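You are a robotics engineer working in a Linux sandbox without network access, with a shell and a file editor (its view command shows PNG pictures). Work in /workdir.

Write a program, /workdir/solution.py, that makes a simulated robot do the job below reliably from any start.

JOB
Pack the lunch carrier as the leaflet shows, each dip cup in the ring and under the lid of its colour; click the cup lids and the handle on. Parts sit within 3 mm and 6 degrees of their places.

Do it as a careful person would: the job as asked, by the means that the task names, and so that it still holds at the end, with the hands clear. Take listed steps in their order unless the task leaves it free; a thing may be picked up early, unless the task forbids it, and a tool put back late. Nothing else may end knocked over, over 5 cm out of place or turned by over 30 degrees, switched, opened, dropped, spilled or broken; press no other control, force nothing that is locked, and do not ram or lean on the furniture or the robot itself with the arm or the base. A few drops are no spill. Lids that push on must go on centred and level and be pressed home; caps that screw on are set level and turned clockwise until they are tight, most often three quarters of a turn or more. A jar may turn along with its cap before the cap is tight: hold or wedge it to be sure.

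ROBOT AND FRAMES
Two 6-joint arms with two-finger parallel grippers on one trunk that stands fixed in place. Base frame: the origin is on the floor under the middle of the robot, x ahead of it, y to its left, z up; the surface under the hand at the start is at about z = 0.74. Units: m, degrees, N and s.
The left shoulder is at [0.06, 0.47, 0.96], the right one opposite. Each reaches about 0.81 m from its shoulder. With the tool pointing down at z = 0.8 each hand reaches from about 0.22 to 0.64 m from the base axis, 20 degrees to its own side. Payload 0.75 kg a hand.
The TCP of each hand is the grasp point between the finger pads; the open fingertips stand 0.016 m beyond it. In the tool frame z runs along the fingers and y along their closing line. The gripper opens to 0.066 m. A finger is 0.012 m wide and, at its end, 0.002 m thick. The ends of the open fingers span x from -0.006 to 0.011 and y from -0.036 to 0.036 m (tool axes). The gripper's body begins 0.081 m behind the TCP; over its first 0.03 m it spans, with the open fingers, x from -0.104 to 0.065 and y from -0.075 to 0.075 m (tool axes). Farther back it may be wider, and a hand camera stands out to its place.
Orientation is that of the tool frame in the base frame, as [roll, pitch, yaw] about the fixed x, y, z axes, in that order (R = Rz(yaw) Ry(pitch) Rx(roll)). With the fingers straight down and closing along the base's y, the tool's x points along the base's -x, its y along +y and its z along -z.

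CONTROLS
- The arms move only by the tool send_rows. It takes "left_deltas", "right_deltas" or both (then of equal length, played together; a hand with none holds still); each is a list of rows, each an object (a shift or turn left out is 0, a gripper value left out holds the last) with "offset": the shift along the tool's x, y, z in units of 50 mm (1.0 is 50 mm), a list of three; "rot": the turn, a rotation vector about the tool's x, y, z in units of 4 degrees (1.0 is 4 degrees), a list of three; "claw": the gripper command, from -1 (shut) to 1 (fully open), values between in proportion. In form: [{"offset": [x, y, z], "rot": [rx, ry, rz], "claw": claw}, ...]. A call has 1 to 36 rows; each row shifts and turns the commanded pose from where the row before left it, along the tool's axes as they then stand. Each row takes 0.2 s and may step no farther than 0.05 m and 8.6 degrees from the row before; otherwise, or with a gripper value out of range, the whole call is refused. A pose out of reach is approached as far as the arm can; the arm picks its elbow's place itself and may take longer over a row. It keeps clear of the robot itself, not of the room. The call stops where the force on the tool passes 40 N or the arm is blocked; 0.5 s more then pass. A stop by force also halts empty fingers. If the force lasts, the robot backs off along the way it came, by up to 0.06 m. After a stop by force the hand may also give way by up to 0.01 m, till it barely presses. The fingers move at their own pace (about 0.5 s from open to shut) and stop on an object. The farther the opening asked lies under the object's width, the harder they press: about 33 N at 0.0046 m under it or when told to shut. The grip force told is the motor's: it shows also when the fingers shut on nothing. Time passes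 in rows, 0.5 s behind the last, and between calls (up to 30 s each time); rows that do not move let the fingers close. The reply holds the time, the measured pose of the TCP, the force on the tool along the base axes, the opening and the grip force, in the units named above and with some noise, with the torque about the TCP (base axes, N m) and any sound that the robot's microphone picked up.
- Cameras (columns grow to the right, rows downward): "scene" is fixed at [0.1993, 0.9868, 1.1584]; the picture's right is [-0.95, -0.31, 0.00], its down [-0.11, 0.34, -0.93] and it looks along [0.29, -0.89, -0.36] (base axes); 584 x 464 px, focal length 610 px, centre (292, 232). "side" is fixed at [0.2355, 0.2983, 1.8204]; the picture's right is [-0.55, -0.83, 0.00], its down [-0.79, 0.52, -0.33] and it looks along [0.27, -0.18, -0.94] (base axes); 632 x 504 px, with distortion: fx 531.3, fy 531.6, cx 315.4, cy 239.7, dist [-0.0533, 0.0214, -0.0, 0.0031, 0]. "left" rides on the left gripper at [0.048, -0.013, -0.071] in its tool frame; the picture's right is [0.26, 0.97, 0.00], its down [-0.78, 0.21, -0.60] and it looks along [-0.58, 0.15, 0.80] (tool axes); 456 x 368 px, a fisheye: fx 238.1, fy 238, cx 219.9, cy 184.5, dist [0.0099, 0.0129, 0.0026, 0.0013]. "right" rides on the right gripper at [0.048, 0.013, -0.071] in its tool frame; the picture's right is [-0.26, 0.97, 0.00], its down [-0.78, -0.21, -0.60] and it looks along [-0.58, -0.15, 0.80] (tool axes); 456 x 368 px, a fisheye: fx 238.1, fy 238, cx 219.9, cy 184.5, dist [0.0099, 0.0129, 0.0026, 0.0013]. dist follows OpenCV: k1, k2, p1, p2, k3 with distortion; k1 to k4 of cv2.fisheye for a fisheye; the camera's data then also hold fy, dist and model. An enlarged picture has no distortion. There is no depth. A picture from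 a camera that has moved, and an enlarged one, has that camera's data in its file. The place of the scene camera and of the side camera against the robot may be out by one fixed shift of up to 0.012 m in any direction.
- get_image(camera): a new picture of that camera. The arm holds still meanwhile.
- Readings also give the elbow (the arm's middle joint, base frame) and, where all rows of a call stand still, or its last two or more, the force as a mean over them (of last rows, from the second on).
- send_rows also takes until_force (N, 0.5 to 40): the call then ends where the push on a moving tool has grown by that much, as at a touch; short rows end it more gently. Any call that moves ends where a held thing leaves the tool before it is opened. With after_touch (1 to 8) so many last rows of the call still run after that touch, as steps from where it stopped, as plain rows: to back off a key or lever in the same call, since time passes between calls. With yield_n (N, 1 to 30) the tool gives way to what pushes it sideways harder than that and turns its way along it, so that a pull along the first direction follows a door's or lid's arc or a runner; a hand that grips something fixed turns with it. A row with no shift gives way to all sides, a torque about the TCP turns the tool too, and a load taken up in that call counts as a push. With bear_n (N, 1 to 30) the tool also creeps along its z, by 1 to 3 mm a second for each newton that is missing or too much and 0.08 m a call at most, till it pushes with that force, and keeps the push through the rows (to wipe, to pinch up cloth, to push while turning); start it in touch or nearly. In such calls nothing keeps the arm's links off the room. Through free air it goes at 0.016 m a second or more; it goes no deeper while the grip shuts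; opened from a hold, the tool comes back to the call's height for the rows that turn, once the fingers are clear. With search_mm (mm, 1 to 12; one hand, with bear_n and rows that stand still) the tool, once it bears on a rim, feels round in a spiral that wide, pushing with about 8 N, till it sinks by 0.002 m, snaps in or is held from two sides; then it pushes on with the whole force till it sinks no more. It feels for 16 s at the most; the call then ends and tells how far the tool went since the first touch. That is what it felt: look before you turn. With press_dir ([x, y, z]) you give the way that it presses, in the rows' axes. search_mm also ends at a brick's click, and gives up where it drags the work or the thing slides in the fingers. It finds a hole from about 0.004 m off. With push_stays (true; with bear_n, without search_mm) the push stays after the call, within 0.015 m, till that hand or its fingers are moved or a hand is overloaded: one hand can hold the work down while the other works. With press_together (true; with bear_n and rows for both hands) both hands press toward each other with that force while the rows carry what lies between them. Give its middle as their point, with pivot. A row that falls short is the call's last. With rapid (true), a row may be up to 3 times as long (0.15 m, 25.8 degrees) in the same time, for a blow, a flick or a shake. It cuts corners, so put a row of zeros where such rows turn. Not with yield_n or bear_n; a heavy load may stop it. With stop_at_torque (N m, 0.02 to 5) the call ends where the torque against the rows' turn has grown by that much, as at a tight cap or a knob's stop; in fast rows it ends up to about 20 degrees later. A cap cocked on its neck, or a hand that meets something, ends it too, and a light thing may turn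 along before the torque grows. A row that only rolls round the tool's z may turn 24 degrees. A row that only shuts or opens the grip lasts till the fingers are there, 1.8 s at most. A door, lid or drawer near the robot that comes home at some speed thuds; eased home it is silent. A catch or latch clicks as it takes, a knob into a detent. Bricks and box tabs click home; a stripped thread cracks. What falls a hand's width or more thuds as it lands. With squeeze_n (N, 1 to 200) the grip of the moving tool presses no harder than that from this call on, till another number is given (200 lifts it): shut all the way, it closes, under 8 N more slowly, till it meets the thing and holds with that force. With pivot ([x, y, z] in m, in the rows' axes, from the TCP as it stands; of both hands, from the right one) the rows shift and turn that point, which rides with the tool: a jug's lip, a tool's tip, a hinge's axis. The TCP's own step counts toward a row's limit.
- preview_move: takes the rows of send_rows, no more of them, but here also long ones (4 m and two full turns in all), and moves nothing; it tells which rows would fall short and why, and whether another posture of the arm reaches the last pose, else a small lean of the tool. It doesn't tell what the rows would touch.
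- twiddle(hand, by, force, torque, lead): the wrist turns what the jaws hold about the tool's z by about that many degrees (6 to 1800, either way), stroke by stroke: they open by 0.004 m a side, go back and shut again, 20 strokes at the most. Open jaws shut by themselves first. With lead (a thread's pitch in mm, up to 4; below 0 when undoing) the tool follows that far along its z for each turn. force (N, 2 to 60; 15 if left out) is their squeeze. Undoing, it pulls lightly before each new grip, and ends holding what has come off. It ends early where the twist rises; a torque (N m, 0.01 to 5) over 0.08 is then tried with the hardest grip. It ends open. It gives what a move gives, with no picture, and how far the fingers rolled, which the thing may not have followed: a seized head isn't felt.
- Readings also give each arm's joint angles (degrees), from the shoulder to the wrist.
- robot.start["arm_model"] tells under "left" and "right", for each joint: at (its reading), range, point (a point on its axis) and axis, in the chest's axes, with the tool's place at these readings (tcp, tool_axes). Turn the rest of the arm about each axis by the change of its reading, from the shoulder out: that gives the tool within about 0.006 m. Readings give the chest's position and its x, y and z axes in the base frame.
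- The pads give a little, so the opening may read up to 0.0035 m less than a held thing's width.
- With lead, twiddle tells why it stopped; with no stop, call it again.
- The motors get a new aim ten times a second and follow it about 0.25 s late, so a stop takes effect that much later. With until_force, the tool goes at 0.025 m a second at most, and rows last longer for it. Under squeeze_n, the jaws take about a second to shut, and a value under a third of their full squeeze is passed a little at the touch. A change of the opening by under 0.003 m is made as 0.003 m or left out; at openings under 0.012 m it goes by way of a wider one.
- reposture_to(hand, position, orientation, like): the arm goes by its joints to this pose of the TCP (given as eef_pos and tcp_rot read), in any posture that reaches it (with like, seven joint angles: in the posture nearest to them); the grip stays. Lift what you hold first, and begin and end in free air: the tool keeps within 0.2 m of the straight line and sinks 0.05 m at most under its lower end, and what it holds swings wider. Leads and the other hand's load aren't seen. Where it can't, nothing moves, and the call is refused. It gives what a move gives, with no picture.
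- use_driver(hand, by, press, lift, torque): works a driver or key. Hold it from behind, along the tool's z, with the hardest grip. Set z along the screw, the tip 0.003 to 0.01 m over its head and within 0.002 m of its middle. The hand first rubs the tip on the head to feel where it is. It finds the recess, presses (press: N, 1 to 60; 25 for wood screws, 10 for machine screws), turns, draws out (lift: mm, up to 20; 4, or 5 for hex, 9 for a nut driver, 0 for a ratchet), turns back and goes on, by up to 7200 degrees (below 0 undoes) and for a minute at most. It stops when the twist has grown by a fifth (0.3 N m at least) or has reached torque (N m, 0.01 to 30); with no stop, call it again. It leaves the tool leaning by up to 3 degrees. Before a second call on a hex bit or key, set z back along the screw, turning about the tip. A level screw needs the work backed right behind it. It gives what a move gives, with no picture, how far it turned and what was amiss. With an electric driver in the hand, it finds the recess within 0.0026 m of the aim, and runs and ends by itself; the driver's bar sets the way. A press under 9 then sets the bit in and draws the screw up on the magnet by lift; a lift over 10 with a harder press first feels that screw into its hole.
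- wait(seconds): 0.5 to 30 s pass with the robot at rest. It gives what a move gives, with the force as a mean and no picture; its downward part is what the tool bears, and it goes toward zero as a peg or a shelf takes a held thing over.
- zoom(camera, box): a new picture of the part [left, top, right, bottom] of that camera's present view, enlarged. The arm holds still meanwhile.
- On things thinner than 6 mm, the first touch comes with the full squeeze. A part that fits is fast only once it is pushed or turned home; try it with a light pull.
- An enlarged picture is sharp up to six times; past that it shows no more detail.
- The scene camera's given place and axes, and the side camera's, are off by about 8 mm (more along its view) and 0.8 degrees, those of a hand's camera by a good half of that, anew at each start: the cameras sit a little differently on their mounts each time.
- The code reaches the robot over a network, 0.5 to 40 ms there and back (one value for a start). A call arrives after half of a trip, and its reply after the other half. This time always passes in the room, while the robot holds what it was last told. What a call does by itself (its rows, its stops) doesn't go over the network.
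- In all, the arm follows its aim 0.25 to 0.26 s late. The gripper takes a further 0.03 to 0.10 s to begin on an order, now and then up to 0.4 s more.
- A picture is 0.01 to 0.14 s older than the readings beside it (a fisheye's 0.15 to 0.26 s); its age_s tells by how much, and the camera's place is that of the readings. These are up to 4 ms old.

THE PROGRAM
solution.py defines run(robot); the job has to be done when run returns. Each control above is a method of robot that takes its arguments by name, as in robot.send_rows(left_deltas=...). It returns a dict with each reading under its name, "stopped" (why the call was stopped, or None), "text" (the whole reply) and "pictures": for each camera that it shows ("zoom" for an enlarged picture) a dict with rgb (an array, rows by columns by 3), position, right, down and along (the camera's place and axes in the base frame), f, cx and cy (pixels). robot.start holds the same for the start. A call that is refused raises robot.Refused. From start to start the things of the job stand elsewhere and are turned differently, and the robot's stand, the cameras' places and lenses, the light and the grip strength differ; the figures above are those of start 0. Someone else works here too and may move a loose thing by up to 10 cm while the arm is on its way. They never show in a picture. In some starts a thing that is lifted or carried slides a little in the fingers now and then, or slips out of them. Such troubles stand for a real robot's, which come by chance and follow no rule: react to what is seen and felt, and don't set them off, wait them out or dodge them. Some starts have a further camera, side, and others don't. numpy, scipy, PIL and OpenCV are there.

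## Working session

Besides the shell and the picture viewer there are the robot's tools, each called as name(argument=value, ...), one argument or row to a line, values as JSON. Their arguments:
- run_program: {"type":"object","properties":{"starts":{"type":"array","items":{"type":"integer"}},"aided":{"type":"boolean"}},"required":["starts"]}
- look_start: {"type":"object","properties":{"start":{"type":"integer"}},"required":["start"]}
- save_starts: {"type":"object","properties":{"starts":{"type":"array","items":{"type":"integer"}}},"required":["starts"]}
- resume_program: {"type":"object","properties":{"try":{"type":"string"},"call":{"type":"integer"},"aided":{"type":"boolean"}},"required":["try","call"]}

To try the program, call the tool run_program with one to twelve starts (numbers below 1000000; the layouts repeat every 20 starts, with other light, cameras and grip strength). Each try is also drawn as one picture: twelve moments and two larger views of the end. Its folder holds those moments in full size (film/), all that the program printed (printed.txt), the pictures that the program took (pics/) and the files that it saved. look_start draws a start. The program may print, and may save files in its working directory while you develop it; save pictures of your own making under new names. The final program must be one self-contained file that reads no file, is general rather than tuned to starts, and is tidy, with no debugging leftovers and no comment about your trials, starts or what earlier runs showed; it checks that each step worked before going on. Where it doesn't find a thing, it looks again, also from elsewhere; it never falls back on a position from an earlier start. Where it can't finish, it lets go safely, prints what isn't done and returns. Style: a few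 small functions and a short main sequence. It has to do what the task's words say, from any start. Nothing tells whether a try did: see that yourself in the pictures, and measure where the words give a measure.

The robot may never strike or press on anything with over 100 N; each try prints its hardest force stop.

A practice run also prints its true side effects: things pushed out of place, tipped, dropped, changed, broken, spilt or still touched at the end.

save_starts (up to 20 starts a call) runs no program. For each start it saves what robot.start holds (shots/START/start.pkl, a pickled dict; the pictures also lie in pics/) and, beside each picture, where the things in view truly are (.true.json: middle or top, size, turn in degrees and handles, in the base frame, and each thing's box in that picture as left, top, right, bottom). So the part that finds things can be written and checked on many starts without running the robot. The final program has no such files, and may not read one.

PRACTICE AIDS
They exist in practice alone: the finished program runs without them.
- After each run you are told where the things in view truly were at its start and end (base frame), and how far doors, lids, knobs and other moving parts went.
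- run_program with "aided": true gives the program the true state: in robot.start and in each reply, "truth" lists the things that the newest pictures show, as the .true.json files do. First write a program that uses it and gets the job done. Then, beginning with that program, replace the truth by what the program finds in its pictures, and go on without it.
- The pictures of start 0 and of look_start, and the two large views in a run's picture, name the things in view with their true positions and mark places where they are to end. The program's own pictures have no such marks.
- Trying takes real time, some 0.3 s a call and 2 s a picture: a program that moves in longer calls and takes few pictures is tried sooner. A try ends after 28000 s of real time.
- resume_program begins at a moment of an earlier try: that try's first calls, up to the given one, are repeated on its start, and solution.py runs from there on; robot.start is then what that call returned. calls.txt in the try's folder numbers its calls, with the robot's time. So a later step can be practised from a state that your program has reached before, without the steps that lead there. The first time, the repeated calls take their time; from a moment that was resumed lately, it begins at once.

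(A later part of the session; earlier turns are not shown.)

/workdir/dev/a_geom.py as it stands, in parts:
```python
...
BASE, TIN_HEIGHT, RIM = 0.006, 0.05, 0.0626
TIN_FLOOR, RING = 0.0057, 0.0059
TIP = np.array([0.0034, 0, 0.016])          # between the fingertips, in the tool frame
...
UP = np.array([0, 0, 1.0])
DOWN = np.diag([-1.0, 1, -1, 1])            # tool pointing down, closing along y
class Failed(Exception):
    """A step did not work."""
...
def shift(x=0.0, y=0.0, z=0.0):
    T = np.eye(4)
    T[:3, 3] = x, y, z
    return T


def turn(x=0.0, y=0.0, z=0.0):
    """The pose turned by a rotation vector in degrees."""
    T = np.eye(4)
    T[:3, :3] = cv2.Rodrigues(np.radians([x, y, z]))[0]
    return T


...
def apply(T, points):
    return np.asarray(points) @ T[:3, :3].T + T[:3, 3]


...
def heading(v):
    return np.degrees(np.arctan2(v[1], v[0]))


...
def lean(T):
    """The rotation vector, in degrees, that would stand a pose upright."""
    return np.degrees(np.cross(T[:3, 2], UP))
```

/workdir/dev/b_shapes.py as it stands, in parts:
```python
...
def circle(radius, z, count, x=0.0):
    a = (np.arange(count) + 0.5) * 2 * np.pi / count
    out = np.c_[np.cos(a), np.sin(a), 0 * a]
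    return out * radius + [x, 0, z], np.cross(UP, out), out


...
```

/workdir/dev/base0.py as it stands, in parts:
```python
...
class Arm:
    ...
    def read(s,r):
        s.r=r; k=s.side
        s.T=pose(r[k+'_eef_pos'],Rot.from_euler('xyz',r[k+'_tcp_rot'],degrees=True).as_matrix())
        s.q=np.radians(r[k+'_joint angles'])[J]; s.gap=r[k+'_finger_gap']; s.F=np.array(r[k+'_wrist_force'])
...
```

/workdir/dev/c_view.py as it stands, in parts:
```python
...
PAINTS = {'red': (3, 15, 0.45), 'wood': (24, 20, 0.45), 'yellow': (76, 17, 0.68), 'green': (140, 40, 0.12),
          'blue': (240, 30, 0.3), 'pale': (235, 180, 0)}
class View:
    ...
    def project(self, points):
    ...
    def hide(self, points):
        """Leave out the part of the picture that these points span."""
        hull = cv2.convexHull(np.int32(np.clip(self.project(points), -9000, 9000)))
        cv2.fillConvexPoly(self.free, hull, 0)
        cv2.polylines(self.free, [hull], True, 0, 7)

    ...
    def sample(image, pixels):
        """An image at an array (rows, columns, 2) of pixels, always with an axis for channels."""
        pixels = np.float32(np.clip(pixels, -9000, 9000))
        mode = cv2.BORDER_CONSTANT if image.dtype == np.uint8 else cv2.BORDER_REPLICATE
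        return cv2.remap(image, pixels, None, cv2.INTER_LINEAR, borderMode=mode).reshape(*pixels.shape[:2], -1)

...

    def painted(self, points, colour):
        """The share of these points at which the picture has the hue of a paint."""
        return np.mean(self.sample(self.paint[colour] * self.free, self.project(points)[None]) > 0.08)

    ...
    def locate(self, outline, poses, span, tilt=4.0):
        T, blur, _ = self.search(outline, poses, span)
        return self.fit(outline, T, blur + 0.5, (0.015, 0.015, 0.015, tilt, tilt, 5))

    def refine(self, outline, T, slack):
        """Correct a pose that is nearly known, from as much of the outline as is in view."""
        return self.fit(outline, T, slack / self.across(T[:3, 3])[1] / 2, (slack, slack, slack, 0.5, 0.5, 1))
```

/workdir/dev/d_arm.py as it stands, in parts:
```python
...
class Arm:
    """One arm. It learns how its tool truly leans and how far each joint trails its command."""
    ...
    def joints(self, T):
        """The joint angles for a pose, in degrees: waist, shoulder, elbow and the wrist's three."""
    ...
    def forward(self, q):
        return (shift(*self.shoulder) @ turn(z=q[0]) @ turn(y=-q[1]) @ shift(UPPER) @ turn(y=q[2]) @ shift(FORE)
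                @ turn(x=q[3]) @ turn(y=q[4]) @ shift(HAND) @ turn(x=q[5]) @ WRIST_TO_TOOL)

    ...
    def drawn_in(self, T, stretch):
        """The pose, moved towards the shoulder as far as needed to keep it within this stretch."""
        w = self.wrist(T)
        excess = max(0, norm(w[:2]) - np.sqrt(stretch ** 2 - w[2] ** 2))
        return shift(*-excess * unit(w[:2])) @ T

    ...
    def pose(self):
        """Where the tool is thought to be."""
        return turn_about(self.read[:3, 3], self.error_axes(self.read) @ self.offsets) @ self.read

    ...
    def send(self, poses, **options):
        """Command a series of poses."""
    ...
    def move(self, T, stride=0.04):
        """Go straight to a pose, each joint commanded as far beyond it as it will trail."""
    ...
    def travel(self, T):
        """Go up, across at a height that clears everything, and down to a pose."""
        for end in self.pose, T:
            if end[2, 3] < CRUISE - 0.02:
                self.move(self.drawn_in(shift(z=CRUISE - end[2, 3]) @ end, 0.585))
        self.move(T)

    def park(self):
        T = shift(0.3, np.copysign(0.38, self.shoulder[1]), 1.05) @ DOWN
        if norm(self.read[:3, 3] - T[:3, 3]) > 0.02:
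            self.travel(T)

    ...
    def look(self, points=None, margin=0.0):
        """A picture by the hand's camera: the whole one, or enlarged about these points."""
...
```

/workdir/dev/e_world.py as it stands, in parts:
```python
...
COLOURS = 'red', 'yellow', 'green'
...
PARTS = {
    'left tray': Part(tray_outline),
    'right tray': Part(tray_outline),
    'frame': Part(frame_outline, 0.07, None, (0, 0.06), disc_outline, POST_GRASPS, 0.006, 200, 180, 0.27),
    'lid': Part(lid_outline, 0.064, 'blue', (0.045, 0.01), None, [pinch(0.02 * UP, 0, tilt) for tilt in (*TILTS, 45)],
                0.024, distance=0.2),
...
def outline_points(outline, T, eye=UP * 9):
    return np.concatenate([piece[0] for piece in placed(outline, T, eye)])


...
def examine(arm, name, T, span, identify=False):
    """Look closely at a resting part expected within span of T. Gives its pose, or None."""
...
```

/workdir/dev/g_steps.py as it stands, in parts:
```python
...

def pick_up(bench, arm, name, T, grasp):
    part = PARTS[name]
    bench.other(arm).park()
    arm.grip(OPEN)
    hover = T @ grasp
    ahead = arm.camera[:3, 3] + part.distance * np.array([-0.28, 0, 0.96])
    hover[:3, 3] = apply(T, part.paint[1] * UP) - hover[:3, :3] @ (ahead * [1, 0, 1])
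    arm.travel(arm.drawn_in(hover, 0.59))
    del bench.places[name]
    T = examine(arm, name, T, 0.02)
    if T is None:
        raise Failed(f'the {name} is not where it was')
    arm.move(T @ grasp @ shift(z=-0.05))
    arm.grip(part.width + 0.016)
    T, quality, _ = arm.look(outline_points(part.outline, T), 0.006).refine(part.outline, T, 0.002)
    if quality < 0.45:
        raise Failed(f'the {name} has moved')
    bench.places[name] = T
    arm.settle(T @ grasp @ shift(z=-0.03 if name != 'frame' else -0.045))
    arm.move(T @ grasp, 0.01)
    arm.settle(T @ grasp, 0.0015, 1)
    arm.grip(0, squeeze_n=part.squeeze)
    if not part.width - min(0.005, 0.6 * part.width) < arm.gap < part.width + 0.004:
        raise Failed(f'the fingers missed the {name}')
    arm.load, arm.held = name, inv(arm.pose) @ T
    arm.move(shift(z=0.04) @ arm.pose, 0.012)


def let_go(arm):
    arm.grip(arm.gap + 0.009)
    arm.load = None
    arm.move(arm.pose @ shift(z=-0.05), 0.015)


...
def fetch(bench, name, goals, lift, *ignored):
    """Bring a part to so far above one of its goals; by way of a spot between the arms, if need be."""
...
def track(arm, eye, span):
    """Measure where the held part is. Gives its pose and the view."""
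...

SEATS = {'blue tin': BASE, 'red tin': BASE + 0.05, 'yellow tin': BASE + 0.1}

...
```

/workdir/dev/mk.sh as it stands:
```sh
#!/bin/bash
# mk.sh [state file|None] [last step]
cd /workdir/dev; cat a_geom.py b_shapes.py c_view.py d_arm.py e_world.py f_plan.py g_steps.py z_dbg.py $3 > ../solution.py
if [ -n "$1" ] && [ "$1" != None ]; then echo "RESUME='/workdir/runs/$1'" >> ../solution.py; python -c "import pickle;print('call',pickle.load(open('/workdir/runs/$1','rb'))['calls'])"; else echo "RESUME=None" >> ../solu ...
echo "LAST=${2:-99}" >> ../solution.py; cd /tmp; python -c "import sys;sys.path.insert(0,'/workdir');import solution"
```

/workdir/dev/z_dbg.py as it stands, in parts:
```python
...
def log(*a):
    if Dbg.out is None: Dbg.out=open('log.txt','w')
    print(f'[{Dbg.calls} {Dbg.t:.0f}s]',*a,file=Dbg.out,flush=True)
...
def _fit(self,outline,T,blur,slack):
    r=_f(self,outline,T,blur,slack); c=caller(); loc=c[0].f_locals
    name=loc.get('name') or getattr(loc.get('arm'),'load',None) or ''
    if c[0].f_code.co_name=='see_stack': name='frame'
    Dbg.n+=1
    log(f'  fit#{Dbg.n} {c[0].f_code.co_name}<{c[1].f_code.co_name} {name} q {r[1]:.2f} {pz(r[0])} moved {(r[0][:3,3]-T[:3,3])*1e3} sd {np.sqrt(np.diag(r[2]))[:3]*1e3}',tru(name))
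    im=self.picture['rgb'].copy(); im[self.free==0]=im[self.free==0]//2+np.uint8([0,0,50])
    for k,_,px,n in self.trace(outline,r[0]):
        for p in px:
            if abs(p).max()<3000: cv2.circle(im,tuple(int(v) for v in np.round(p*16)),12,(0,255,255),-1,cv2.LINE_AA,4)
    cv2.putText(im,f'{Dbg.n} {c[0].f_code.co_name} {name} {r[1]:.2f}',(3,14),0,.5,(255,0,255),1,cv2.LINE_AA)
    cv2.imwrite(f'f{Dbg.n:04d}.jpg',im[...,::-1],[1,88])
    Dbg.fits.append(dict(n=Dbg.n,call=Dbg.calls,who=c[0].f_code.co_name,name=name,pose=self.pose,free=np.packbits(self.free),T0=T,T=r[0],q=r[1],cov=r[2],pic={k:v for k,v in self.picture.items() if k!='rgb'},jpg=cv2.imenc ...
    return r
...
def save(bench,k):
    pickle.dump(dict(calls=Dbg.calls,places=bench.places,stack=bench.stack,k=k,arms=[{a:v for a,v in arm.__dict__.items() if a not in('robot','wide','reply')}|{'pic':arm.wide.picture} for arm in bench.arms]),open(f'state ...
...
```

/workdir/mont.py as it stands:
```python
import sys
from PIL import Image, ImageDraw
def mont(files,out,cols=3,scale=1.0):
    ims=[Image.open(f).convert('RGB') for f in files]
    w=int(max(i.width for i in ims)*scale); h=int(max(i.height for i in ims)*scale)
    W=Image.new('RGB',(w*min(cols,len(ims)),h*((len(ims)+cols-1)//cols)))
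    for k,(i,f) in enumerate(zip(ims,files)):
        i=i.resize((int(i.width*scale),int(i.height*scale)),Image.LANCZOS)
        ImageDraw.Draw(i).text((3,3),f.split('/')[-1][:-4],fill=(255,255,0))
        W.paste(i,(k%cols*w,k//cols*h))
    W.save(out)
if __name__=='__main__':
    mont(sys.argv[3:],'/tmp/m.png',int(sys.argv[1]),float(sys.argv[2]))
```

```bash
cd /workdir; python mont.py 3 0.8 runs/010_start0/f0055.jpg runs/010_start0/f0056.jpg runs/010_start0/f0057.jpg runs/010_start0/f0058.jpg runs/010_start0/f0067.jpg runs/010_start0/f0071.jpg; cp /tmp/m.png /tmp/m1.png; python - <<'E'
from PIL import Image
W=Image.new('RGB',(5*260,4*260))
for s in range(20):
    im=Image.open(f'/workdir/shots/{s}/pics/000_scene.png').convert('RGB').crop((0,60,290,350)).resize((260,260),Image.LANCZOS)
    W.paste(im,(s%5*260,s//5*260))
W.save('/tmp/m2.png')
E
```

```text
(no output)
```

View /tmp/m1.png

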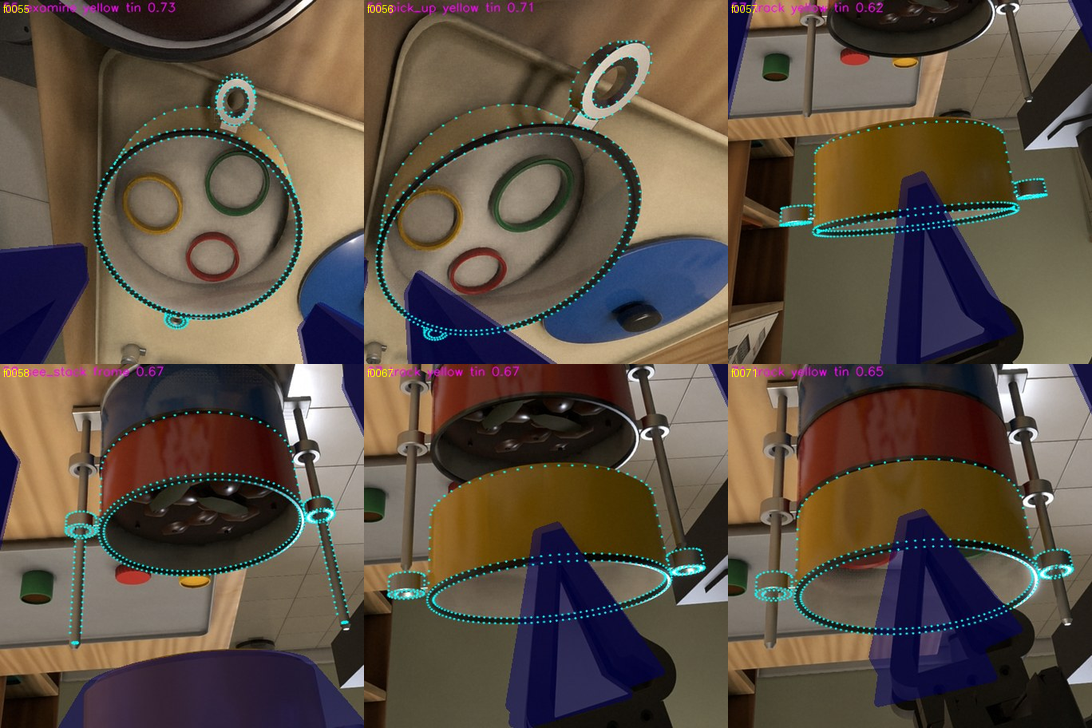

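View /tmp/m2.png

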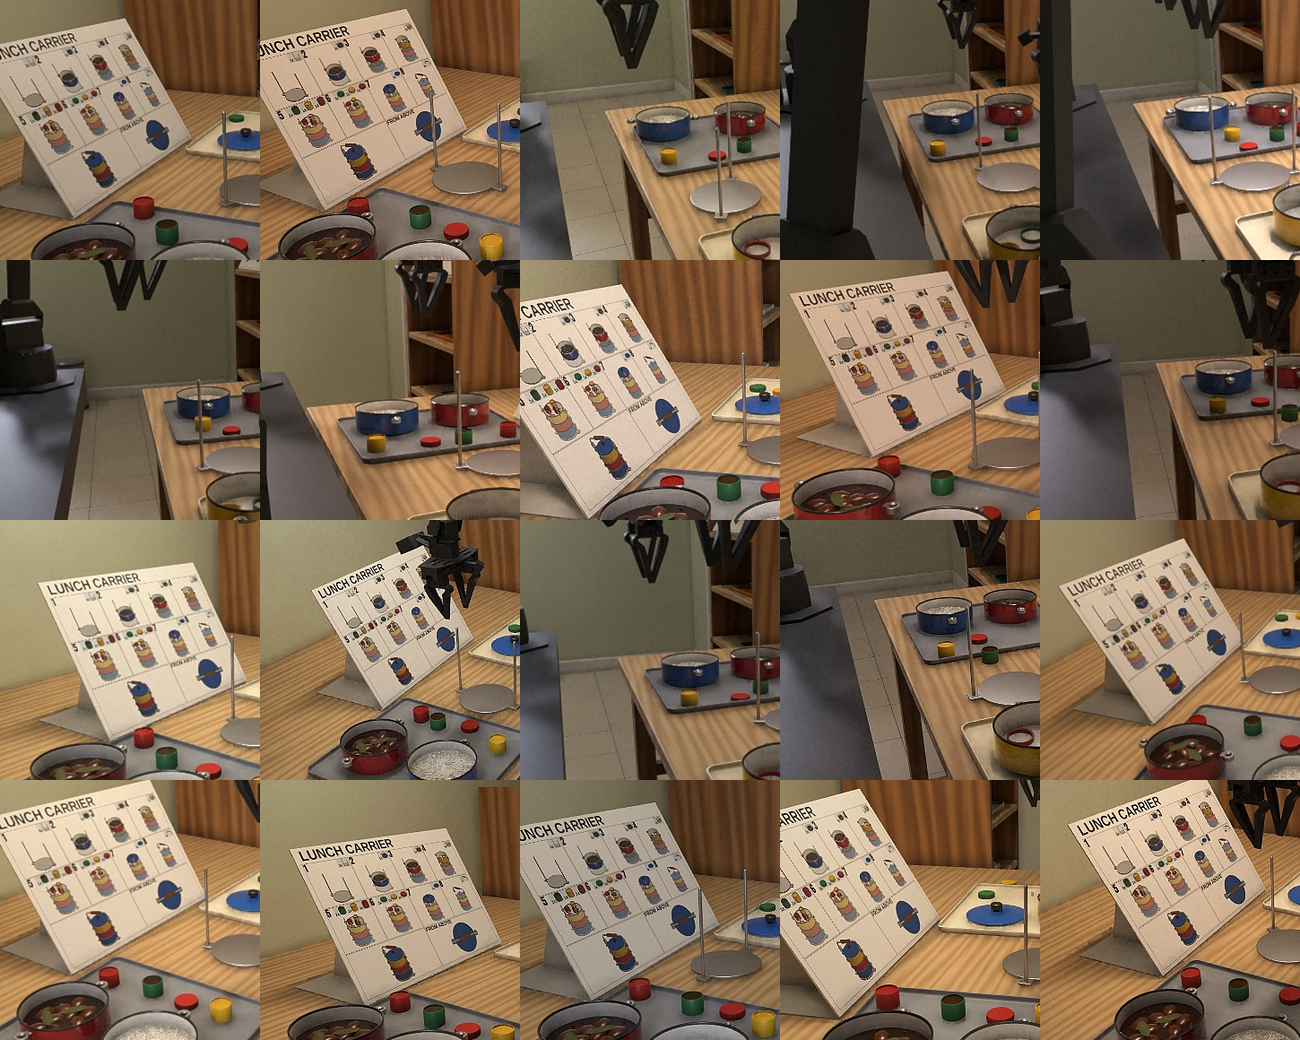

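```bash
cd /workdir/dev
python - <<'E'
import re
def sub(f,a,b,n=1):
    s=open(f).read(); assert a in s,(f,a); open(f,'w').write(s.replace(a,b,n))
sub('a_geom.py',"TIN_FLOOR, RING = 0.0057, 0.0059","TIN_FLOOR, RING, RING_CIRCLE = 0.0057, 0.0059, 0.0337")
sub('c_view.py','''    def painted(self, points, colour):
        """The share of these points at which the picture has the hue of a paint."""
        return np.mean(self.sample(self.paint[colour] * self.free, self.project(points)[None]) > 0.08)''','''    def painted(self, points, colour, chroma=0.08):
        """The share of these points at which the picture has the hue of a paint."""
        return np.mean(self.sample(self.paint[colour] * self.free, self.project(points)[None]) > chroma)''')
sub('g_steps.py','''    hover = T @ grasp
    ahead = arm.camera[:3, 3] + part.distance * np.array([-0.28, 0, 0.96])
    hover[:3, 3] = apply(T, part.paint[1] * UP) - hover[:3, :3] @ (ahead * [1, 0, 1])
    arm.travel(arm.drawn_in(hover, 0.59))
''','''    hover_over(arm, name, T, T @ grasp)
''')
sub('g_steps.py','''def pick_up(''','''def hover_over(arm, name, T, tool):
    """Bring the camera to a good view of a part, with the tool turned like this."""
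    part, tool = PARTS[name], tool.copy()
    ahead = arm.camera[:3, 3] + part.distance * np.array([-0.28, 0, 0.96])
    tool[:3, 3] = apply(T, part.paint[1] * UP) - tool[:3, :3] @ (ahead * [1, 0, 1])
    arm.travel(arm.drawn_in(tool, 0.59))


def pick_up(''')
s=open('g_steps.py').read()
s=s[:s.index("SEATS = {")]+'''def find_rings(bench):
    arm, tin = bench.left, bench.places['yellow tin']
    hover_over(arm, 'yellow tin', tin, turn(z=heading(tin[:3, 3] - arm.shoulder)) @ DOWN)
    tin = examine(arm, 'yellow tin', tin, 0.02)
    view = arm.look(outline_points(rim_outline, tin))
    for c in COLOURS:
        ring, poses = PARTS[c + ' ring'], [tin @ turn(z=a) @ shift(RING_CIRCLE, 0, TIN_FLOOR) for a in range(0, 360, 2)]
        T = max(poses, key=lambda T: view.painted(apply(T, circle(*ring.paint, 40)[0]), c, PAINTS[c][2]))
        T, quality, _ = view.refine(ring.outline, T, 0.002)
        if quality < 0.5:
            raise Failed(f'the {c} ring was not found')
        bench.places[c + ' ring'] = T


def see_past(arm, outline, T, span):
    """Measure a thing expected at T by the camera of an arm that holds a part over it."""
    view = arm.look(outline_points(outline, T), span + 0.004)
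    view.hide(outline_points(PARTS[arm.load].outline, arm.pose @ arm.held, view.pose[:3, 3]))
    if span > 0.004:
        T = view.locate(outline, [T], span, 1)[0]
    T, quality, _ = view.refine(outline, T, 0.002)
    if quality < 0.4:
        raise Failed(f'the place of the {arm.load} is not seen')
    return T


def align(arm, outline, T, height, within=0.0007, tries=4):
    """Centre the held part so high over a round thing. Gives the thing's pose, and by how much the part misses."""
    for _ in range(tries):
        arm.move(shift(z=height) @ T @ inv(arm.held), 0.012)
        held = track(arm, arm, 0.003)[0]
        T = see_past(arm, outline, T, 0.002)
        miss = held[:3, 3] - T[:3, 3] - height * UP
        log('   MISS', miss * 1e3, lean(held)[:2], lean(T)[:2])
        if norm(miss[:2]) < within:
            break
    return T, miss


def facing_out(T):
    return [T @ turn(z=a) for a in (0, -12, 12, -24, 24)]


def seat_cup(bench, colour):
    name, ring = colour + ' cup', colour + ' ring'
    outline = PARTS[ring].outline
    arm, goal = fetch(bench, name, facing_out(bench.places[ring]), 0.075, ring)
    track(arm, arm, 0.006)
    goal = see_past(arm, outline, goal, 0.012)
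    goal, _ = align(arm, outline, goal, 0.03, 0.002)
    goal, _ = align(arm, outline, goal, RING + 0.004)
    goal, _ = align(arm, outline, goal, 0.001, tries=1)
    goal, _ = align(arm, outline, goal, -0.002, tries=1)
    let_go(arm)
    bench.places[name] = goal
    bench.stack.append(name)


SEATS = {'blue tin': 0.007, 'red tin': 0.052, 'yellow tin': 0.097}


def steps(bench):
    yield bench.survey
    yield partial(place_frame, bench)
    for name in SEATS:
        yield partial(thread_tin, bench, name)
    yield partial(find_rings, bench)
    for c in COLOURS:
        yield partial(seat_cup, bench, c)
'''
open('g_steps.py','w').write(s)
sub('z_dbg.py',"    if c[0].f_code.co_name=='see_stack': name='frame'","    if c[0].f_code.co_name=='see_stack': name='frame'\n    if c[0].f_code.co_name in('see_past','find_rings'): name=str(getattr(outline,'args',[''])[0])+' '+getattr(outline,'func',outline).__name__.split('_')[-2]")
E
./mk.sh 010_start0/state5.pkl
```

```text
call 207
```

resume_program(
  try="010_start0",
  call=207,
  aided=true,
)

```text
start 0: the program ran to its end; ended at 383 s after 128 calls; force stops 0; side effects: none; picture: runs/011_start0/film.png
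truly, at the start (base frame, m): carrier frame middle [0.491, 0.145, 0.824], turned -113.0 degrees; blue rice tin middle [0.45, 0.48, 0.769], turned -90.0 degrees; red adobo tin middle [0.61, 0.48, 0.769], turned -90.0 degrees; yellow dip tin middle [0.433, -0.064, 0.769], turned 90.0 degrees; red dip cup middle [0.631, 0.297, 0.757], turned 140.0 degrees; yellow dip cup middle [0.386, 0.337, 0.757], turned 89.0 degrees; green dip cup middle [0.558, 0.357, 0.757], turned 140.0 degrees; carrier lid middle [0.595, -0.09, 0.759], turned 1.0 degrees; red cup lid middle [0.453, 0.353, 0.749], turned 71.0 degrees; yellow cup lid middle [0.6, -0.322, 0.745], turned 6.0 degrees; green cup lid middle [0.673, -0.237, 0.749], turned -16.0 degrees; carrier handle middle [0.475, -0.24, 0.775], turned 0.0 degrees; carrier lid tray middle [0.53, -0.14, 0.748], turned -90.0 degrees; rice and adobo tray middle [0.53, 0.43, 0.746], turned -90.0 degrees
truly, at the end (base frame, m): carrier frame middle [0.39, 0.09, 0.824], turned 1.0 degrees; blue rice tin middle [0.391, 0.089, 0.772], turned -179.0 degrees; red adobo tin middle [0.391, 0.09, 0.817], turned -179.0 degrees; yellow dip tin middle [0.391, 0.089, 0.862], turned -179.0 degrees; red dip cup middle [0.421, 0.106, 0.858], turned -117.0 degrees; yellow dip cup middle [0.392, 0.054, 0.858], turned -14.0 degrees; green dip cup middle [0.362, 0.105, 0.858], turned -54.0 degrees; carrier lid middle [0.595, -0.09, 0.759], turned 1.0 degrees; red cup lid middle [0.453, 0.353, 0.749], turned 71.0 degrees; yellow cup lid middle [0.6, -0.322, 0.745], turned 6.0 degrees; green cup lid middle [0.673, -0.237, 0.749], turned -16.0 degrees; carrier handle middle [0.475, -0.24, 0.775], turned 0.0 degrees; carrier lid tray middle [0.53,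 -0.14, 0.748], turned -90.0 degrees; rice and adobo tray middle [0.53, 0.43, 0.746], turned -90.0 degrees; lunch carrier leaflet middle [0.823, 0.131, 0.873], turned -91.0 degrees
```

```bash
cd /workdir/runs/011_start0; cat > /workdir/dev/lg.sh <<'E'
#!/bin/bash
# lg.sh RUN [grep pattern] : compact log
grep -E "${2:-.}" /workdir/runs/$1/log.txt | sed -E 's/ sd \[[^]]*\]//; s/ +/ /g; s/\[ /[/g; s/ \]/]/g' | cut -c1-${W:-200}
E
chmod +x /workdir/dev/lg.sh; /workdir/dev/lg.sh 011_start0 | head -75;  /workdir/dev/lg.sh 011_start0 'MISS|plan|grip|SOUND' | tail -32
```

```text
[207 0s] STEP 5 find_rings () cpu 1
[208 253s] move l hover_over to [383.7 33.7 1020.] miss [-0.3 0.7 -1.6] 0.5deg q [9. 98. -53.] F [-12.8 20.6 -9.] gap 11.8
[209 256s] move l hover_over to [378.1 107. 1022.9] miss [-1.1 -0.1 2.6] 0.4deg q [-1. 96. 2.] F [12.9 -16.1 5.2] gap 11.8
[210 256s] fit#1 examine<find_rings yellow tin q 0.76 [390.5 96.9 837.5] yaw -178.5 lean [-0.2 -0.2] moved [-1.3 -0.4 -6.1] | true [390. 91. 862.] yaw -179.0 tilt 0 foot [0.837, 0.887]
[211 256s] fit#2 find_rings<run red ring q 0.68 [421.8 113.4 845.1] yaw 29.5 lean [0.1 0.5] moved [1.6 0.2 1.8] 
[211 256s] fit#3 find_rings<run yellow ring q 0.65 [392.9 60.9 843.8] yaw -88.5 lean [-0.2 -0.2] moved [1.1 -2. 0.6] 
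[211 256s] fit#4 find_rings<run green ring q 0.78 [361.8 111.8 844.7] yaw 151.5 lean [0. -0.] moved [0.5 -0.9 1.5] 
[211 256s] STEP 6 seat_cup ('red',) cpu 1
[211 256s] plan red cup 0.1s left start [632.5 301.9 741.4] yaw -75.0 lean [-0. 0.] grasp [-3.4 0. 30.] axis [0.41, 0.0, -0.91] goal [421.8 113.4 845.1] yaw 29.5 lean [0.1 0.5] clear 10 7
[212 258s] grip l (0.066,) gap 65.7 force 0.1
[213 261s] move l hover_over to [609.9 329.6 1020.] miss [-0.1 0.7 -2.9] 1.0deg q [-24. 93. 67.] F [-24.3 2.3 -8.1] gap 65.7
[214 264s] move l hover_over to [625.5 327.7 832.2] miss [-0.6 0.1 -1.4] 0.6deg q [-26. 67. 79.] F [5. -0.7 4.3] gap 65.7
[215 264s] fit#5 examine<pick_up red cup q 0.86 [632.6 296.4 744.] yaw -75.0 lean [1. 0.6] moved [0.3 -0.1 -1.1] | true [631. 297. 757.] yaw 140.0 tilt 0 foot [0.744, 0.771]
[216 265s] move l pick_up to [626.2 319.8 819.6] miss [-0.8 -0.9 1.2] 0.3deg q [-26. 65. 79.] F [5.4 0.2 4.] gap 65.7
[217 266s] grip l (0.0497,) gap 49.6 force 0.1
[218 266s] fit#6 pick_up<fetch red cup q 0.85 [632.2 297. 744.3] yaw -75.0 lean [0.1 0.] moved [-0.1 0.2 0.4] | true [631. 297. 757.] yaw 140.0 tilt 0 foot [0.744, 0.771]
[219 267s] move l pick_up to [628.1 312.2 801.7] miss [-0.4 -0.1 -1.7] 0.4deg q [-26. 64. 78.] F [-19.5 3.4 3.3] gap 49.6
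[220 268s] move l pick_up to [628.1 312.2 801.7] miss [0.1 0.3 -3.3] 0.2deg q [-26. 64. 79.] F [14.6 -1.9 -5.4] gap 49.6
[221 268s] move l pick_up to [628.1 312.2 801.7] miss [-3.3 -0.4 -1.5] 1.0deg q [-25. 64. 78.] F [-2.7 0.5 -5.2] gap 49.6
[222 269s] move l pick_up to [628.1 312.2 801.7] miss [1. -1.2 1.9] 0.2deg q [-25. 64. 78.] F [-12.4 1.8 -1.2] gap 49.6
[223 270s] move l pick_up to [628.1 312.2 801.7] miss [1.2 -0.7 2.] 0.3deg q [-25. 64. 79.] F [3.7 -0.6 3.8] gap 49.6
[224 272s] move l pick_up to [631.3 300.4 774.3] miss [0.6 0.1 0.2] 0.1deg q [-26. 62. 78.] F [-18.4 4.4 4.5] gap 49.6
[225 274s] grip l (0,) gap 32.9 force 8.3
[226 276s] move l pick_up to [633.8 298.9 814.9] miss [-1.7 -0.6 -2.4] 0.3deg q [-25. 65. 76.] F [-1.5 -0.5 -7.3] gap 32.9
[227 278s] move l fetch to [607.5 302.4 1020.] miss [0.8 1.2 1.4] 0.2deg q [-23. 93. 64.] F [-25.8 3.8 -9.4] gap 32.9
[228 283s] move l fetch to [419.4 114.6 1020.] miss [-0.5 0.8 3.3] 0.9deg q [24. 89. -82.] F [-11.5 15.6 -6.9] gap 32.9
[229 284s] move l fetch to [419.4 114.6 950.6] miss [1.8 -1.8 2.2] 0.9deg q [25. 78. -87.] F [0.2 -2.3 5.2] gap 32.9
[230 284s] fit#7 track<seat_cup red cup q 0.83 [422.4 113.7 922.9] yaw 29.2 lean [1.3 1.7] moved [0.1 -0.6 0.4] | true [421. 108. 937.] yaw -118.0 tilt 2 foot [0.922, 0.951]
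[231 284s] fit#8 see_past<seat_cup red ring q 0.68 [420. 115.7 841.3] yaw 29.4 lean [0.3 0.2] moved [-0.3 0.4 -3.7] 
[231 284s] fit#9 see_past<seat_cup red ring q 0.68 [420. 115.6 841.3] yaw 29.4 lean [0.3 0.1] moved [-0. -0. 0.] 
[232 286s] move l align to [418.8 114.4 901.1] miss [-0.2 -0.8 2.] 0.5deg q [25. 72. -89.] F [3.2 -3.3 5.4] gap 32.9
[233 286s] fit#10 track<align red cup q 0.77 [419.4 114.3 873.3] yaw 29.2 lean [2.9 2.2] moved [0.1 -0.6 0.3] | true [418. 108. 887.] yaw -117.0 tilt 0 foot [0.873, 0.9]
[234 286s] fit#11 see_past<align red ring q 0.66 [421.2 115.5 841.8] yaw 29.4 lean [0.4 -0.2] moved [1.2 -0.1 0.5] 
[234 286s] MISS [-1.8 -1.2 1.5] [2.9 2.2] [0.4 -0.2]
[235 288s] move l align to [420.9 113.4 901.5] miss [0.2 1.3 -0.2] 0.5deg q [24. 77. -87.] F [-10.7 14.5 -1.] gap 32.9
[236 288s] fit#12 track<align red cup q 0.78 [420.8 117.1 871.7] yaw 29.7 lean [-1.1 -1.2] moved [-0.2 -0.1 0.2] | true [420. 111. 885.] yaw -117.0 tilt 4 foot [0.87, 0.899]
[237 288s] fit#13 see_past<align red ring q 0.63 [420.8 115.3 842.4] yaw 29.4 lean [0.5 -0.1] moved [-0.4 -0.3 0.5] 
[237 288s] MISS [0. 1.8 -0.6] [-1.1 -1.2] [0.5 -0.1]
[238 289s] move l align to [420.1 113.7 882.] miss [0.5 -0.1 1.4] 0.1deg q [24. 72. -89.] F [2.2 -4.4 4.3] gap 32.9
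[239 289s] fit#14 track<align red cup q 0.71 [421.5 116.1 852.8] yaw 29.5 lean [-0.7 2.2] moved [0.5 0.9 -0.7] | true [420. 109. 867.] yaw -117.0 tilt 2 foot [0.852, 0.881]
[240 289s] fit#15 see_past<align red ring q 0.62 [420.9 115.7 842.5] yaw 29.4 lean [0.5 -0.2] moved [0.1 0.4 0.1] 
[240 289s] MISS [0.7 0.4 0.4] [-0.7 2.2] [0.5 -0.2]
[241 290s] move l align to [420.7 114. 883.] miss [0.6 0.1 0.1] 0.5deg q [22. 73. -87.] F [-10.8 13.7 -0.9] gap 32.9
[242 290s] fit#16 track<align red cup q 0.70 [421.7 116.4 852.] yaw 29.4 lean [-0.8 0.6] moved [0.4 0.2 -0.4] | true [420. 109. 866.] yaw -117.0 tilt 3 foot [0.852, 0.881]
[243 290s] fit#17 see_past<align red ring q 0.61 [420.7 115. 842.5] yaw 29.4 lean [0.4 -0.2] moved [-0.1 -0.7 -0.] 
[243 290s] MISS [0.9 1.4 -0.3] [-0.8 0.6] [0.4 -0.2]
[244 292s] move l align to [420.6 113.5 883.3] miss [0.4 -0.9 1.6] 0.3deg q [20. 72. -87.] F [11.3 -15.3 -2.3] gap 32.9
[245 292s] fit#18 track<align red cup q 0.71 [419.9 114. 854.4] yaw 29.5 lean [1.4 0.1] moved [-0.6 -0.6 0.6] | true [419. 108. 868.] yaw -117.0 tilt 4 foot [0.853, 0.883]
[246 292s] fit#19 see_past<align red ring q 0.60 [420.1 114.5 842.7] yaw 29.4 lean [0.4 -0.2] moved [-0.6 -0.4 0.2] 
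[246 292s] MISS [-0.2 -0.5 1.7] [1.4 0.1] [0.4 -0.2]
[247 293s] move l align to [420.3 112.9 874.3] miss [0.7 -0.5 2.1] 0.3deg q [21. 72. -87.] F [-7.8 10.7 1.8] gap 32.9
[248 293s] fit#20 track<align red cup q 0.68 [419.3 113.5 846.7] yaw 29.5 lean [2.1 -1.4] moved [-1.2 -0.9 0.9] | true [420. 108. 860.] yaw -117.0 tilt 4 foot [0.844, 0.875]
[249 293s] fit#21 see_past<align red ring q 0.61 [420.5 114.8 843.7] yaw 29.4 lean [0.4 -0.2] moved [0.4 0.3 0.9] 
[249 293s] MISS [-1.2 -1.3 2.1] [2.1 -1.4] [0.4 -0.2]
[250 294s] move l align to [421.3 113.2 871.2] miss [-0.1 -1.3 4.8] 0.4deg q [23. 72. -88.] F [-8.5 12. 4.7] gap 32.9
[251 294s] fit#22 track<align red cup q 0.68 [419.8 112.9 846.8] yaw 29.2 lean [3.4 -1.3] moved [-0.5 -0.8 0.3] | true [420. 107. 859.] yaw -117.0 tilt 3 foot [0.845, 0.874]
[252 294s] fit#23 see_past<align red ring q 0.60 [420.7 114.4 844.1] yaw 29.4 lean [0.5 -0.2] moved [0.3 -0.4 0.4] 
[252 294s] MISS [-0.9 -1.5 4.7] [3.4 -1.3] [0.5 -0.2]
[253 296s] grip l (0.0419,) gap 41.8 force 0.0
[254 298s] move l let_go to [406.4 100.7 922.1] miss [0.8 1.3 -4.] 0.6deg q [22. 80. -87.] F [-0.1 2.6 -6.6] gap 41.8
[254 298s] STEP 7 seat_cup ('yellow',) cpu 4
[254 298s] plan yellow cup 0.1s left start [385.2 341.6 745.1] yaw 15.0 lean [-0. 0.] grasp [-3.4 0. 30.] axis [0.41, 0.0, -0.91] goal [392.9 60.9 843.8] yaw -88.5 lean [-0.2 -0.2] clear 14 8
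[255 299s] grip l (0.066,) gap 65.7 force 0.0
[256 301s] move l hover_over to [407.1 101.7 1020.] miss [0.6 -1. -5.4] 0.4deg q [22. 96. -80.] F [-11.2 16.7 -6.7] gap 65.7
[257 303s] move l hover_over to [359.3 334.7 1020.] miss [-1.6 0.8 6.7] 1.5deg q [19. 65. -55.] F [7.9 -7.1 3.8] gap 65.7
[258 305s] move l hover_over to [359.3 334.7 835.9] miss [-2.1 -0.3 1.3] 0.6deg q [37. 30. -81.] F [1.7 -2.4 5.6] gap 65.7
[259 305s] fit#24 examine<pick_up yellow cup q 0.86 [388.5 345.5 741.9] yaw 15.0 lean [-0.6 0.7] moved [2.3 2. -4.5] | true [386. 337. 757.] yaw 89.0 tilt 0 foot [0.744, 0.771]
[260 306s] move l pick_up to [365.3 339.1 817.5] miss [-0.3 1.7 -0.1] 0.5deg q [42. 26. -85.] F [-6.9 1.4 4.6] gap 65.7
[261 308s] grip l (0.0497,) gap 51.2 force 0.0
[262 308s] fit#25 pick_up<fetch yellow cup q 0.85 [389.1 345. 744.3] yaw 15.0 lean [-0.2 0.] moved [0.9 -0.2 2.4] | true [386. 337. 757.] yaw 89.0 tilt 0 foot [0.744, 0.771]
[263 309s] move l pick_up to [374. 340.8 801.7] miss [-1.2 0.3 -0.6] 0.4deg q [47. 25. -88.] F [-8.4 3.5 4.1] gap 51.2
[264 310s] move l pick_up to [374. 340.8 801.7] miss [0.4 0.1 0.1] 0.5deg q [48. 24. -90.] F [-1. 0.3 -3.7] gap 51.2
[265 312s] move l pick_up to [385.8 344.1 774.3] miss [-1.8 -1.1 -0.8] 0.3deg q [57. 20. -98.] F [-9.1 3.9 3.9] gap 51.2
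[266 312s] move l pick_up to [385.8 344.1 774.3] miss [-1.3 -0.6 -0.6] 0.1deg q [57. 21. -98.] F [-3. 2.9 -3.2] gap 51.2
[267 314s] grip l (0,) gap 32.9 force 7.8
[217 266s] grip l (0.0497,) gap 49.6 force 0.1
[225 274s] grip l (0,) gap 32.9 force 8.3
[234 286s] MISS [-1.8 -1.2 1.5] [2.9 2.2] [0.4 -0.2]
[237 288s] MISS [0. 1.8 -0.6] [-1.1 -1.2] [0.5 -0.1]
[240 289s] MISS [0.7 0.4 0.4] [-0.7 2.2] [0.5 -0.2]
[243 290s] MISS [0.9 1.4 -0.3] [-0.8 0.6] [0.4 -0.2]
[246 292s] MISS [-0.2 -0.5 1.7] [1.4 0.1] [0.4 -0.2]
[249 293s] MISS [-1.2 -1.3 2.1] [2.1 -1.4] [0.4 -0.2]
[252 294s] MISS [-0.9 -1.5 4.7] [3.4 -1.3] [0.5 -0.2]
[253 296s] grip l (0.0419,) gap 41.8 force 0.0
[254 298s] plan yellow cup 0.1s left start [385.2 341.6 745.1] yaw 15.0 lean [-0. 0.] grasp [-3.4 0. 30.] axis [0.41, 0.0, -0.91] goal [392.9 60.9 843.8] yaw -88.5 lean [-0.2 -0.2] clear 14 8
[255 299s] grip l (0.066,) gap 65.7 force 0.0
[261 308s] grip l (0.0497,) gap 51.2 force 0.0
[267 314s] grip l (0,) gap 32.9 force 7.8
[276 326s] MISS [3.6 1.9 -0.6] [0.3 0.9] [-0.9 -0.1]
[279 328s] MISS [2.3 -0.3 -0.6] [-1.1 -0.2] [-1. -0.1]
[282 329s] MISS [1. -1.4 -0.8] [-1.1 -0.1] [-1.2 -0.2]
[285 330s] MISS [-0.5 -1. -0.8] [0.6 0.4] [-1.3 -0.2]
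[288 332s] MISS [1.4 1.3 -0.7] [-1.3 -1.4] [-1.4 -0.2]
[291 333s] MISS [-0. -0. -2.6] [-2.3 -0.4] [-1.5 -0.2]
[294 334s] MISS [1.7 -1.2 4.4] [-1.7 -0.1] [-1.6 -0.2]
[297 335s] MISS [0.9 3. 5.4] [-5.1 -0.3] [-1.6 -0.2]
[298 337s] grip l (0.0419,) gap 41.8 force 0.0
[299 339s] plan green cup 0.1s left start [558.5 362.2 742.2] yaw -15.0 lean [-0. 0.] grasp [-3.4 0. 30.] axis [0.41, 0.0, -0.91] goal [361.8 111.8 844.7] yaw 151.5 lean [0. -0.] clear 24 9
[300 341s] grip l (0.066,) gap 66.0 force 0.1
[306 351s] grip l (0.0497,) gap 51.5 force 0.2
[314 359s] grip l (0,) gap 32.9 force 9.1
[324 375s] MISS [1. -0.6 -0.6] [-0.7 1.3] [-0.2 0.7]
[327 377s] MISS [-0. -0.4 -0.7] [-1.6 -0.6] [-0.1 0.8]
[330 378s] MISS [-1.3 0.9 -0.8] [-0.5 1.8] [-0.1 0.8]
[333 379s] MISS [0.1 -0.6 3.8] [0. -0.] [-0.1 0.8]
[334 381s] grip l (0.0422,) gap 41.8 force 0.2
```

```bash
cd /workdir/runs/011_start0; python ../../mont.py 4 0.75 f000{2,5,7,8}.jpg f001{0,1,4,5}.jpg f002{2,3}.jpg f00{42,43}.jpg
```

```text
(no output)
```

View /tmp/m.png

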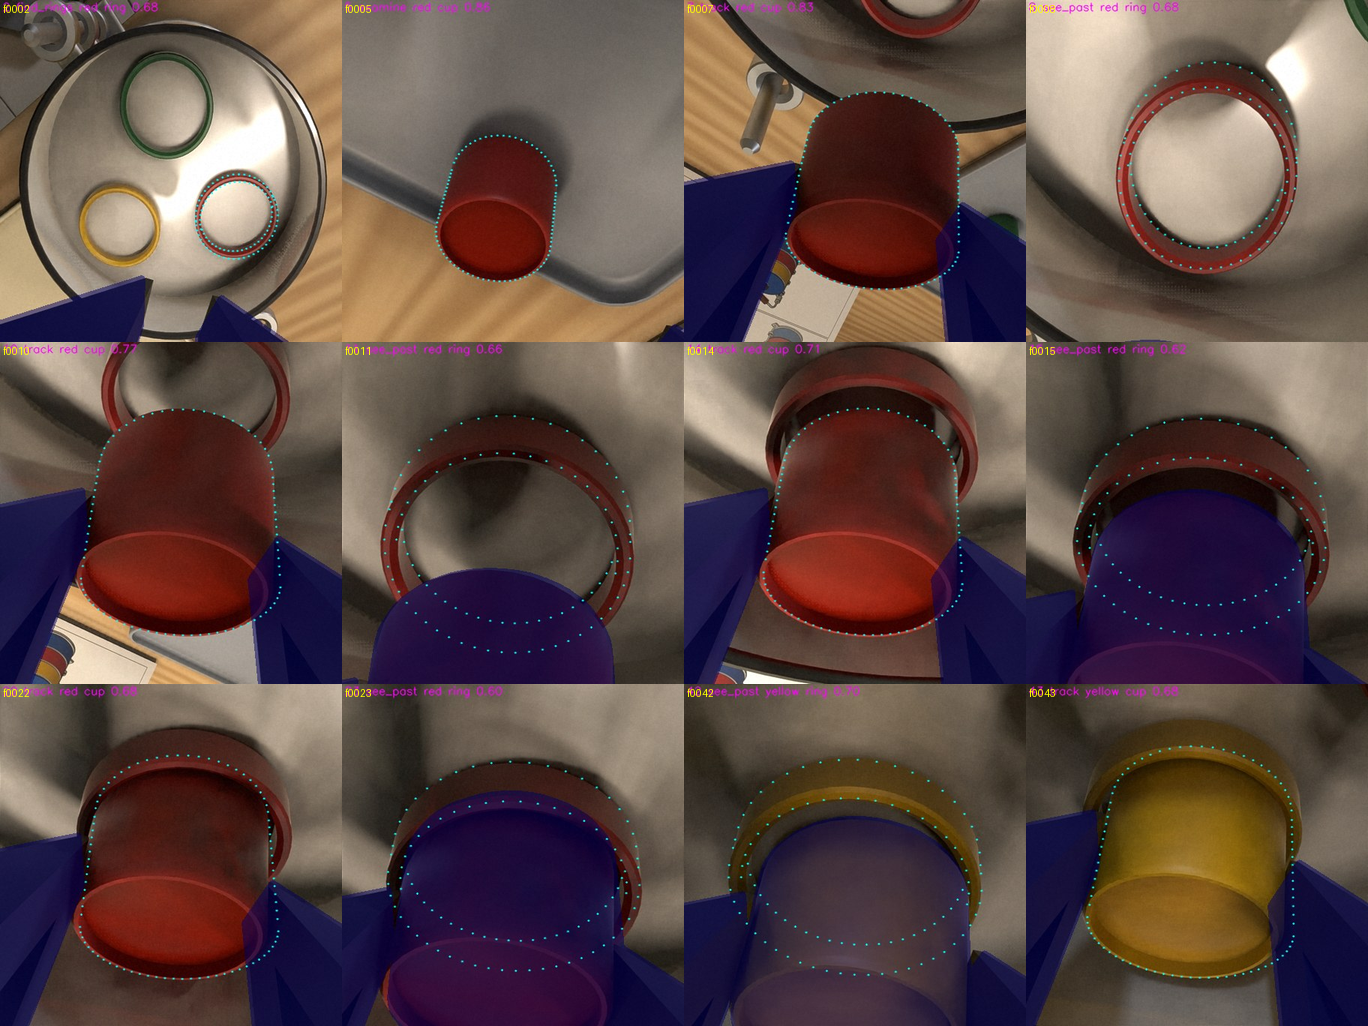

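```bash
cd /workdir/dev
cat > x_stair.py <<'E'
def run(robot):
    arm=Arm(robot,'left'); Arm(robot,'right').park()
    T=shift(.42,.14,1.0)@turn(z=-40)@turn(y=-15)@DOWN
    arm.move(shift(z=.04)@T); arm.move(T)
    q=arm.joints(arm.command); D=[]
    def go(q,tag):
        arm.send([arm.forward(q)]); D.append((tag,arm.reply['t'],q.copy(),arm.joints(arm.read),arm.read[:3,3].copy(),arm.reply['left_joint angles']))
    step=np.array([.06,.15,.1,.1,.1,.1])
    for s in 1,-1,1:
        for k in range(24):
            q=q+s*step; go(q,s)
        for k in range(4): go(q,0)
    for k in range(4):
        q=q+[.3,.3,.3,.3,.3,.3]; go(q,2)
    for k in range(3):
        q=q+1.; go(q,3); go(q,0)
    pickle.dump(D,open('D.pkl','wb'))
E
./mk.sh None 99 x_stair.py
```

```text
(no output)
```

run_program(
  starts=[0,1],
)

```text
start 0: the program ran to its end; ended at 77 s after 97 calls; force stops 0; side effects: none; picture: runs/012_start0/film.png
truly, at the start (base frame, m): carrier frame middle [0.491, 0.145, 0.824], turned -113.0 degrees; blue rice tin middle [0.45, 0.48, 0.769], turned -90.0 degrees; red adobo tin middle [0.61, 0.48, 0.769], turned -90.0 degrees; yellow dip tin middle [0.433, -0.064, 0.769], turned 90.0 degrees; red dip cup middle [0.631, 0.297, 0.757], turned 140.0 degrees; yellow dip cup middle [0.386, 0.337, 0.757], turned 89.0 degrees; green dip cup middle [0.558, 0.357, 0.757], turned 140.0 degrees; carrier lid middle [0.595, -0.09, 0.759], turned 1.0 degrees; red cup lid middle [0.453, 0.353, 0.749], turned 71.0 degrees; yellow cup lid middle [0.6, -0.322, 0.745], turned 6.0 degrees; green cup lid middle [0.673, -0.237, 0.749], turned -16.0 degrees; carrier handle middle [0.475, -0.24, 0.775], turned 0.0 degrees; carrier lid tray middle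 [0.53, -0.14, 0.748], turned -90.0 degrees; rice and adobo tray middle [0.53, 0.43, 0.746], turned -90.0 degrees
truly, at the end (base frame, m): carrier frame middle [0.491, 0.145, 0.824], turned -113.0 degrees; blue rice tin middle [0.45, 0.48, 0.769], turned -90.0 degrees; red adobo tin middle [0.61, 0.48, 0.769], turned -90.0 degrees; yellow dip tin middle [0.433, -0.064, 0.769], turned 90.0 degrees; red dip cup middle [0.631, 0.297, 0.757], turned 140.0 degrees; yellow dip cup middle [0.386, 0.337, 0.757], turned 89.0 degrees; green dip cup middle [0.558, 0.357, 0.757], turned 140.0 degrees; carrier lid middle [0.595, -0.09, 0.759], turned 1.0 degrees; red cup lid middle [0.453, 0.353, 0.749], turned 71.0 degrees; yellow cup lid middle [0.6, -0.322, 0.745], turned 6.0 degrees; green cup lid middle [0.673, -0.237, 0.749], turned -16.0 degrees; carrier handle middle [0.475, -0.24, 0.775], turned 0.0 degrees; rice and adobo tray middle [0.53, 0.43, 0.746], turned -90.0 degrees; lunch carrier leaflet middle [0.823, 0.131, 0.873], turned -91.0 degrees

start 1: the program ran to its end; ended at 76 s after 98 calls; force stops 0; side effects: none; picture: runs/012_start1/film.png
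truly, at the start (base frame, m): carrier frame middle [0.486, 0.112, 0.824], turned -5.0 degrees; blue rice tin middle [0.35, 0.43, 0.769], turned -90.0 degrees; red adobo tin middle [0.51, 0.43, 0.769], turned -90.0 degrees; yellow dip tin middle [0.333, -0.108, 0.769], turned -84.0 degrees; red dip cup middle [0.572, 0.309, 0.757], turned 117.0 degrees; yellow dip cup middle [0.322, 0.306, 0.757], turned -108.0 degrees; green dip cup middle [0.465, 0.285, 0.757], turned -90.0 degrees; carrier lid middle [0.508, -0.125, 0.759], turned 83.0 degrees; red cup lid middle [0.397, 0.285, 0.749], turned -90.0 degrees; yellow cup lid middle [0.426, -0.373, 0.745], turned -71.0 degrees; green cup lid middle [0.543, -0.248, 0.749], turned -170.0 degrees; carrier handle middle [0.339, -0.294, 0.755], turned 118.0 degrees; carrier lid tray middle [0.43, -0.19, 0.748], turned -90.0 degrees; rice and adobo tray middle [0.43, 0.38, 0.746], turned -90.0 degrees
truly, at the end (base frame, m): carrier frame middle [0.486, 0.112, 0.824], turned -5.0 degrees; blue rice tin middle [0.35, 0.43, 0.769], turned -90.0 degrees; red adobo tin middle [0.51, 0.43, 0.769], turned -90.0 degrees; yellow dip tin middle [0.333, -0.108, 0.769], turned -84.0 degrees; red dip cup middle [0.572, 0.309, 0.757], turned 117.0 degrees; yellow dip cup middle [0.322, 0.306, 0.757], turned -108.0 degrees; green dip cup middle [0.465, 0.285, 0.757], turned -90.0 degrees; carrier lid middle [0.508, -0.125, 0.759], turned 83.0 degrees; red cup lid middle [0.397, 0.285, 0.749], turned -90.0 degrees; yellow cup lid middle [0.426, -0.373, 0.745], turned -71.0 degrees; green cup lid middle [0.543, -0.248, 0.749], turned -170.0 degrees; carrier handle middle [0.339, -0.294, 0.755], turned 118.0 degrees; rice and adobo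 tray middle [0.43, 0.38, 0.746], turned -90.0 degrees; lunch carrier leaflet middle [0.722, 0.11, 0.873], turned -92.0 degrees; carrier lid tray middle [0.43, -0.19, 0.748], turned -90.0 degrees
```

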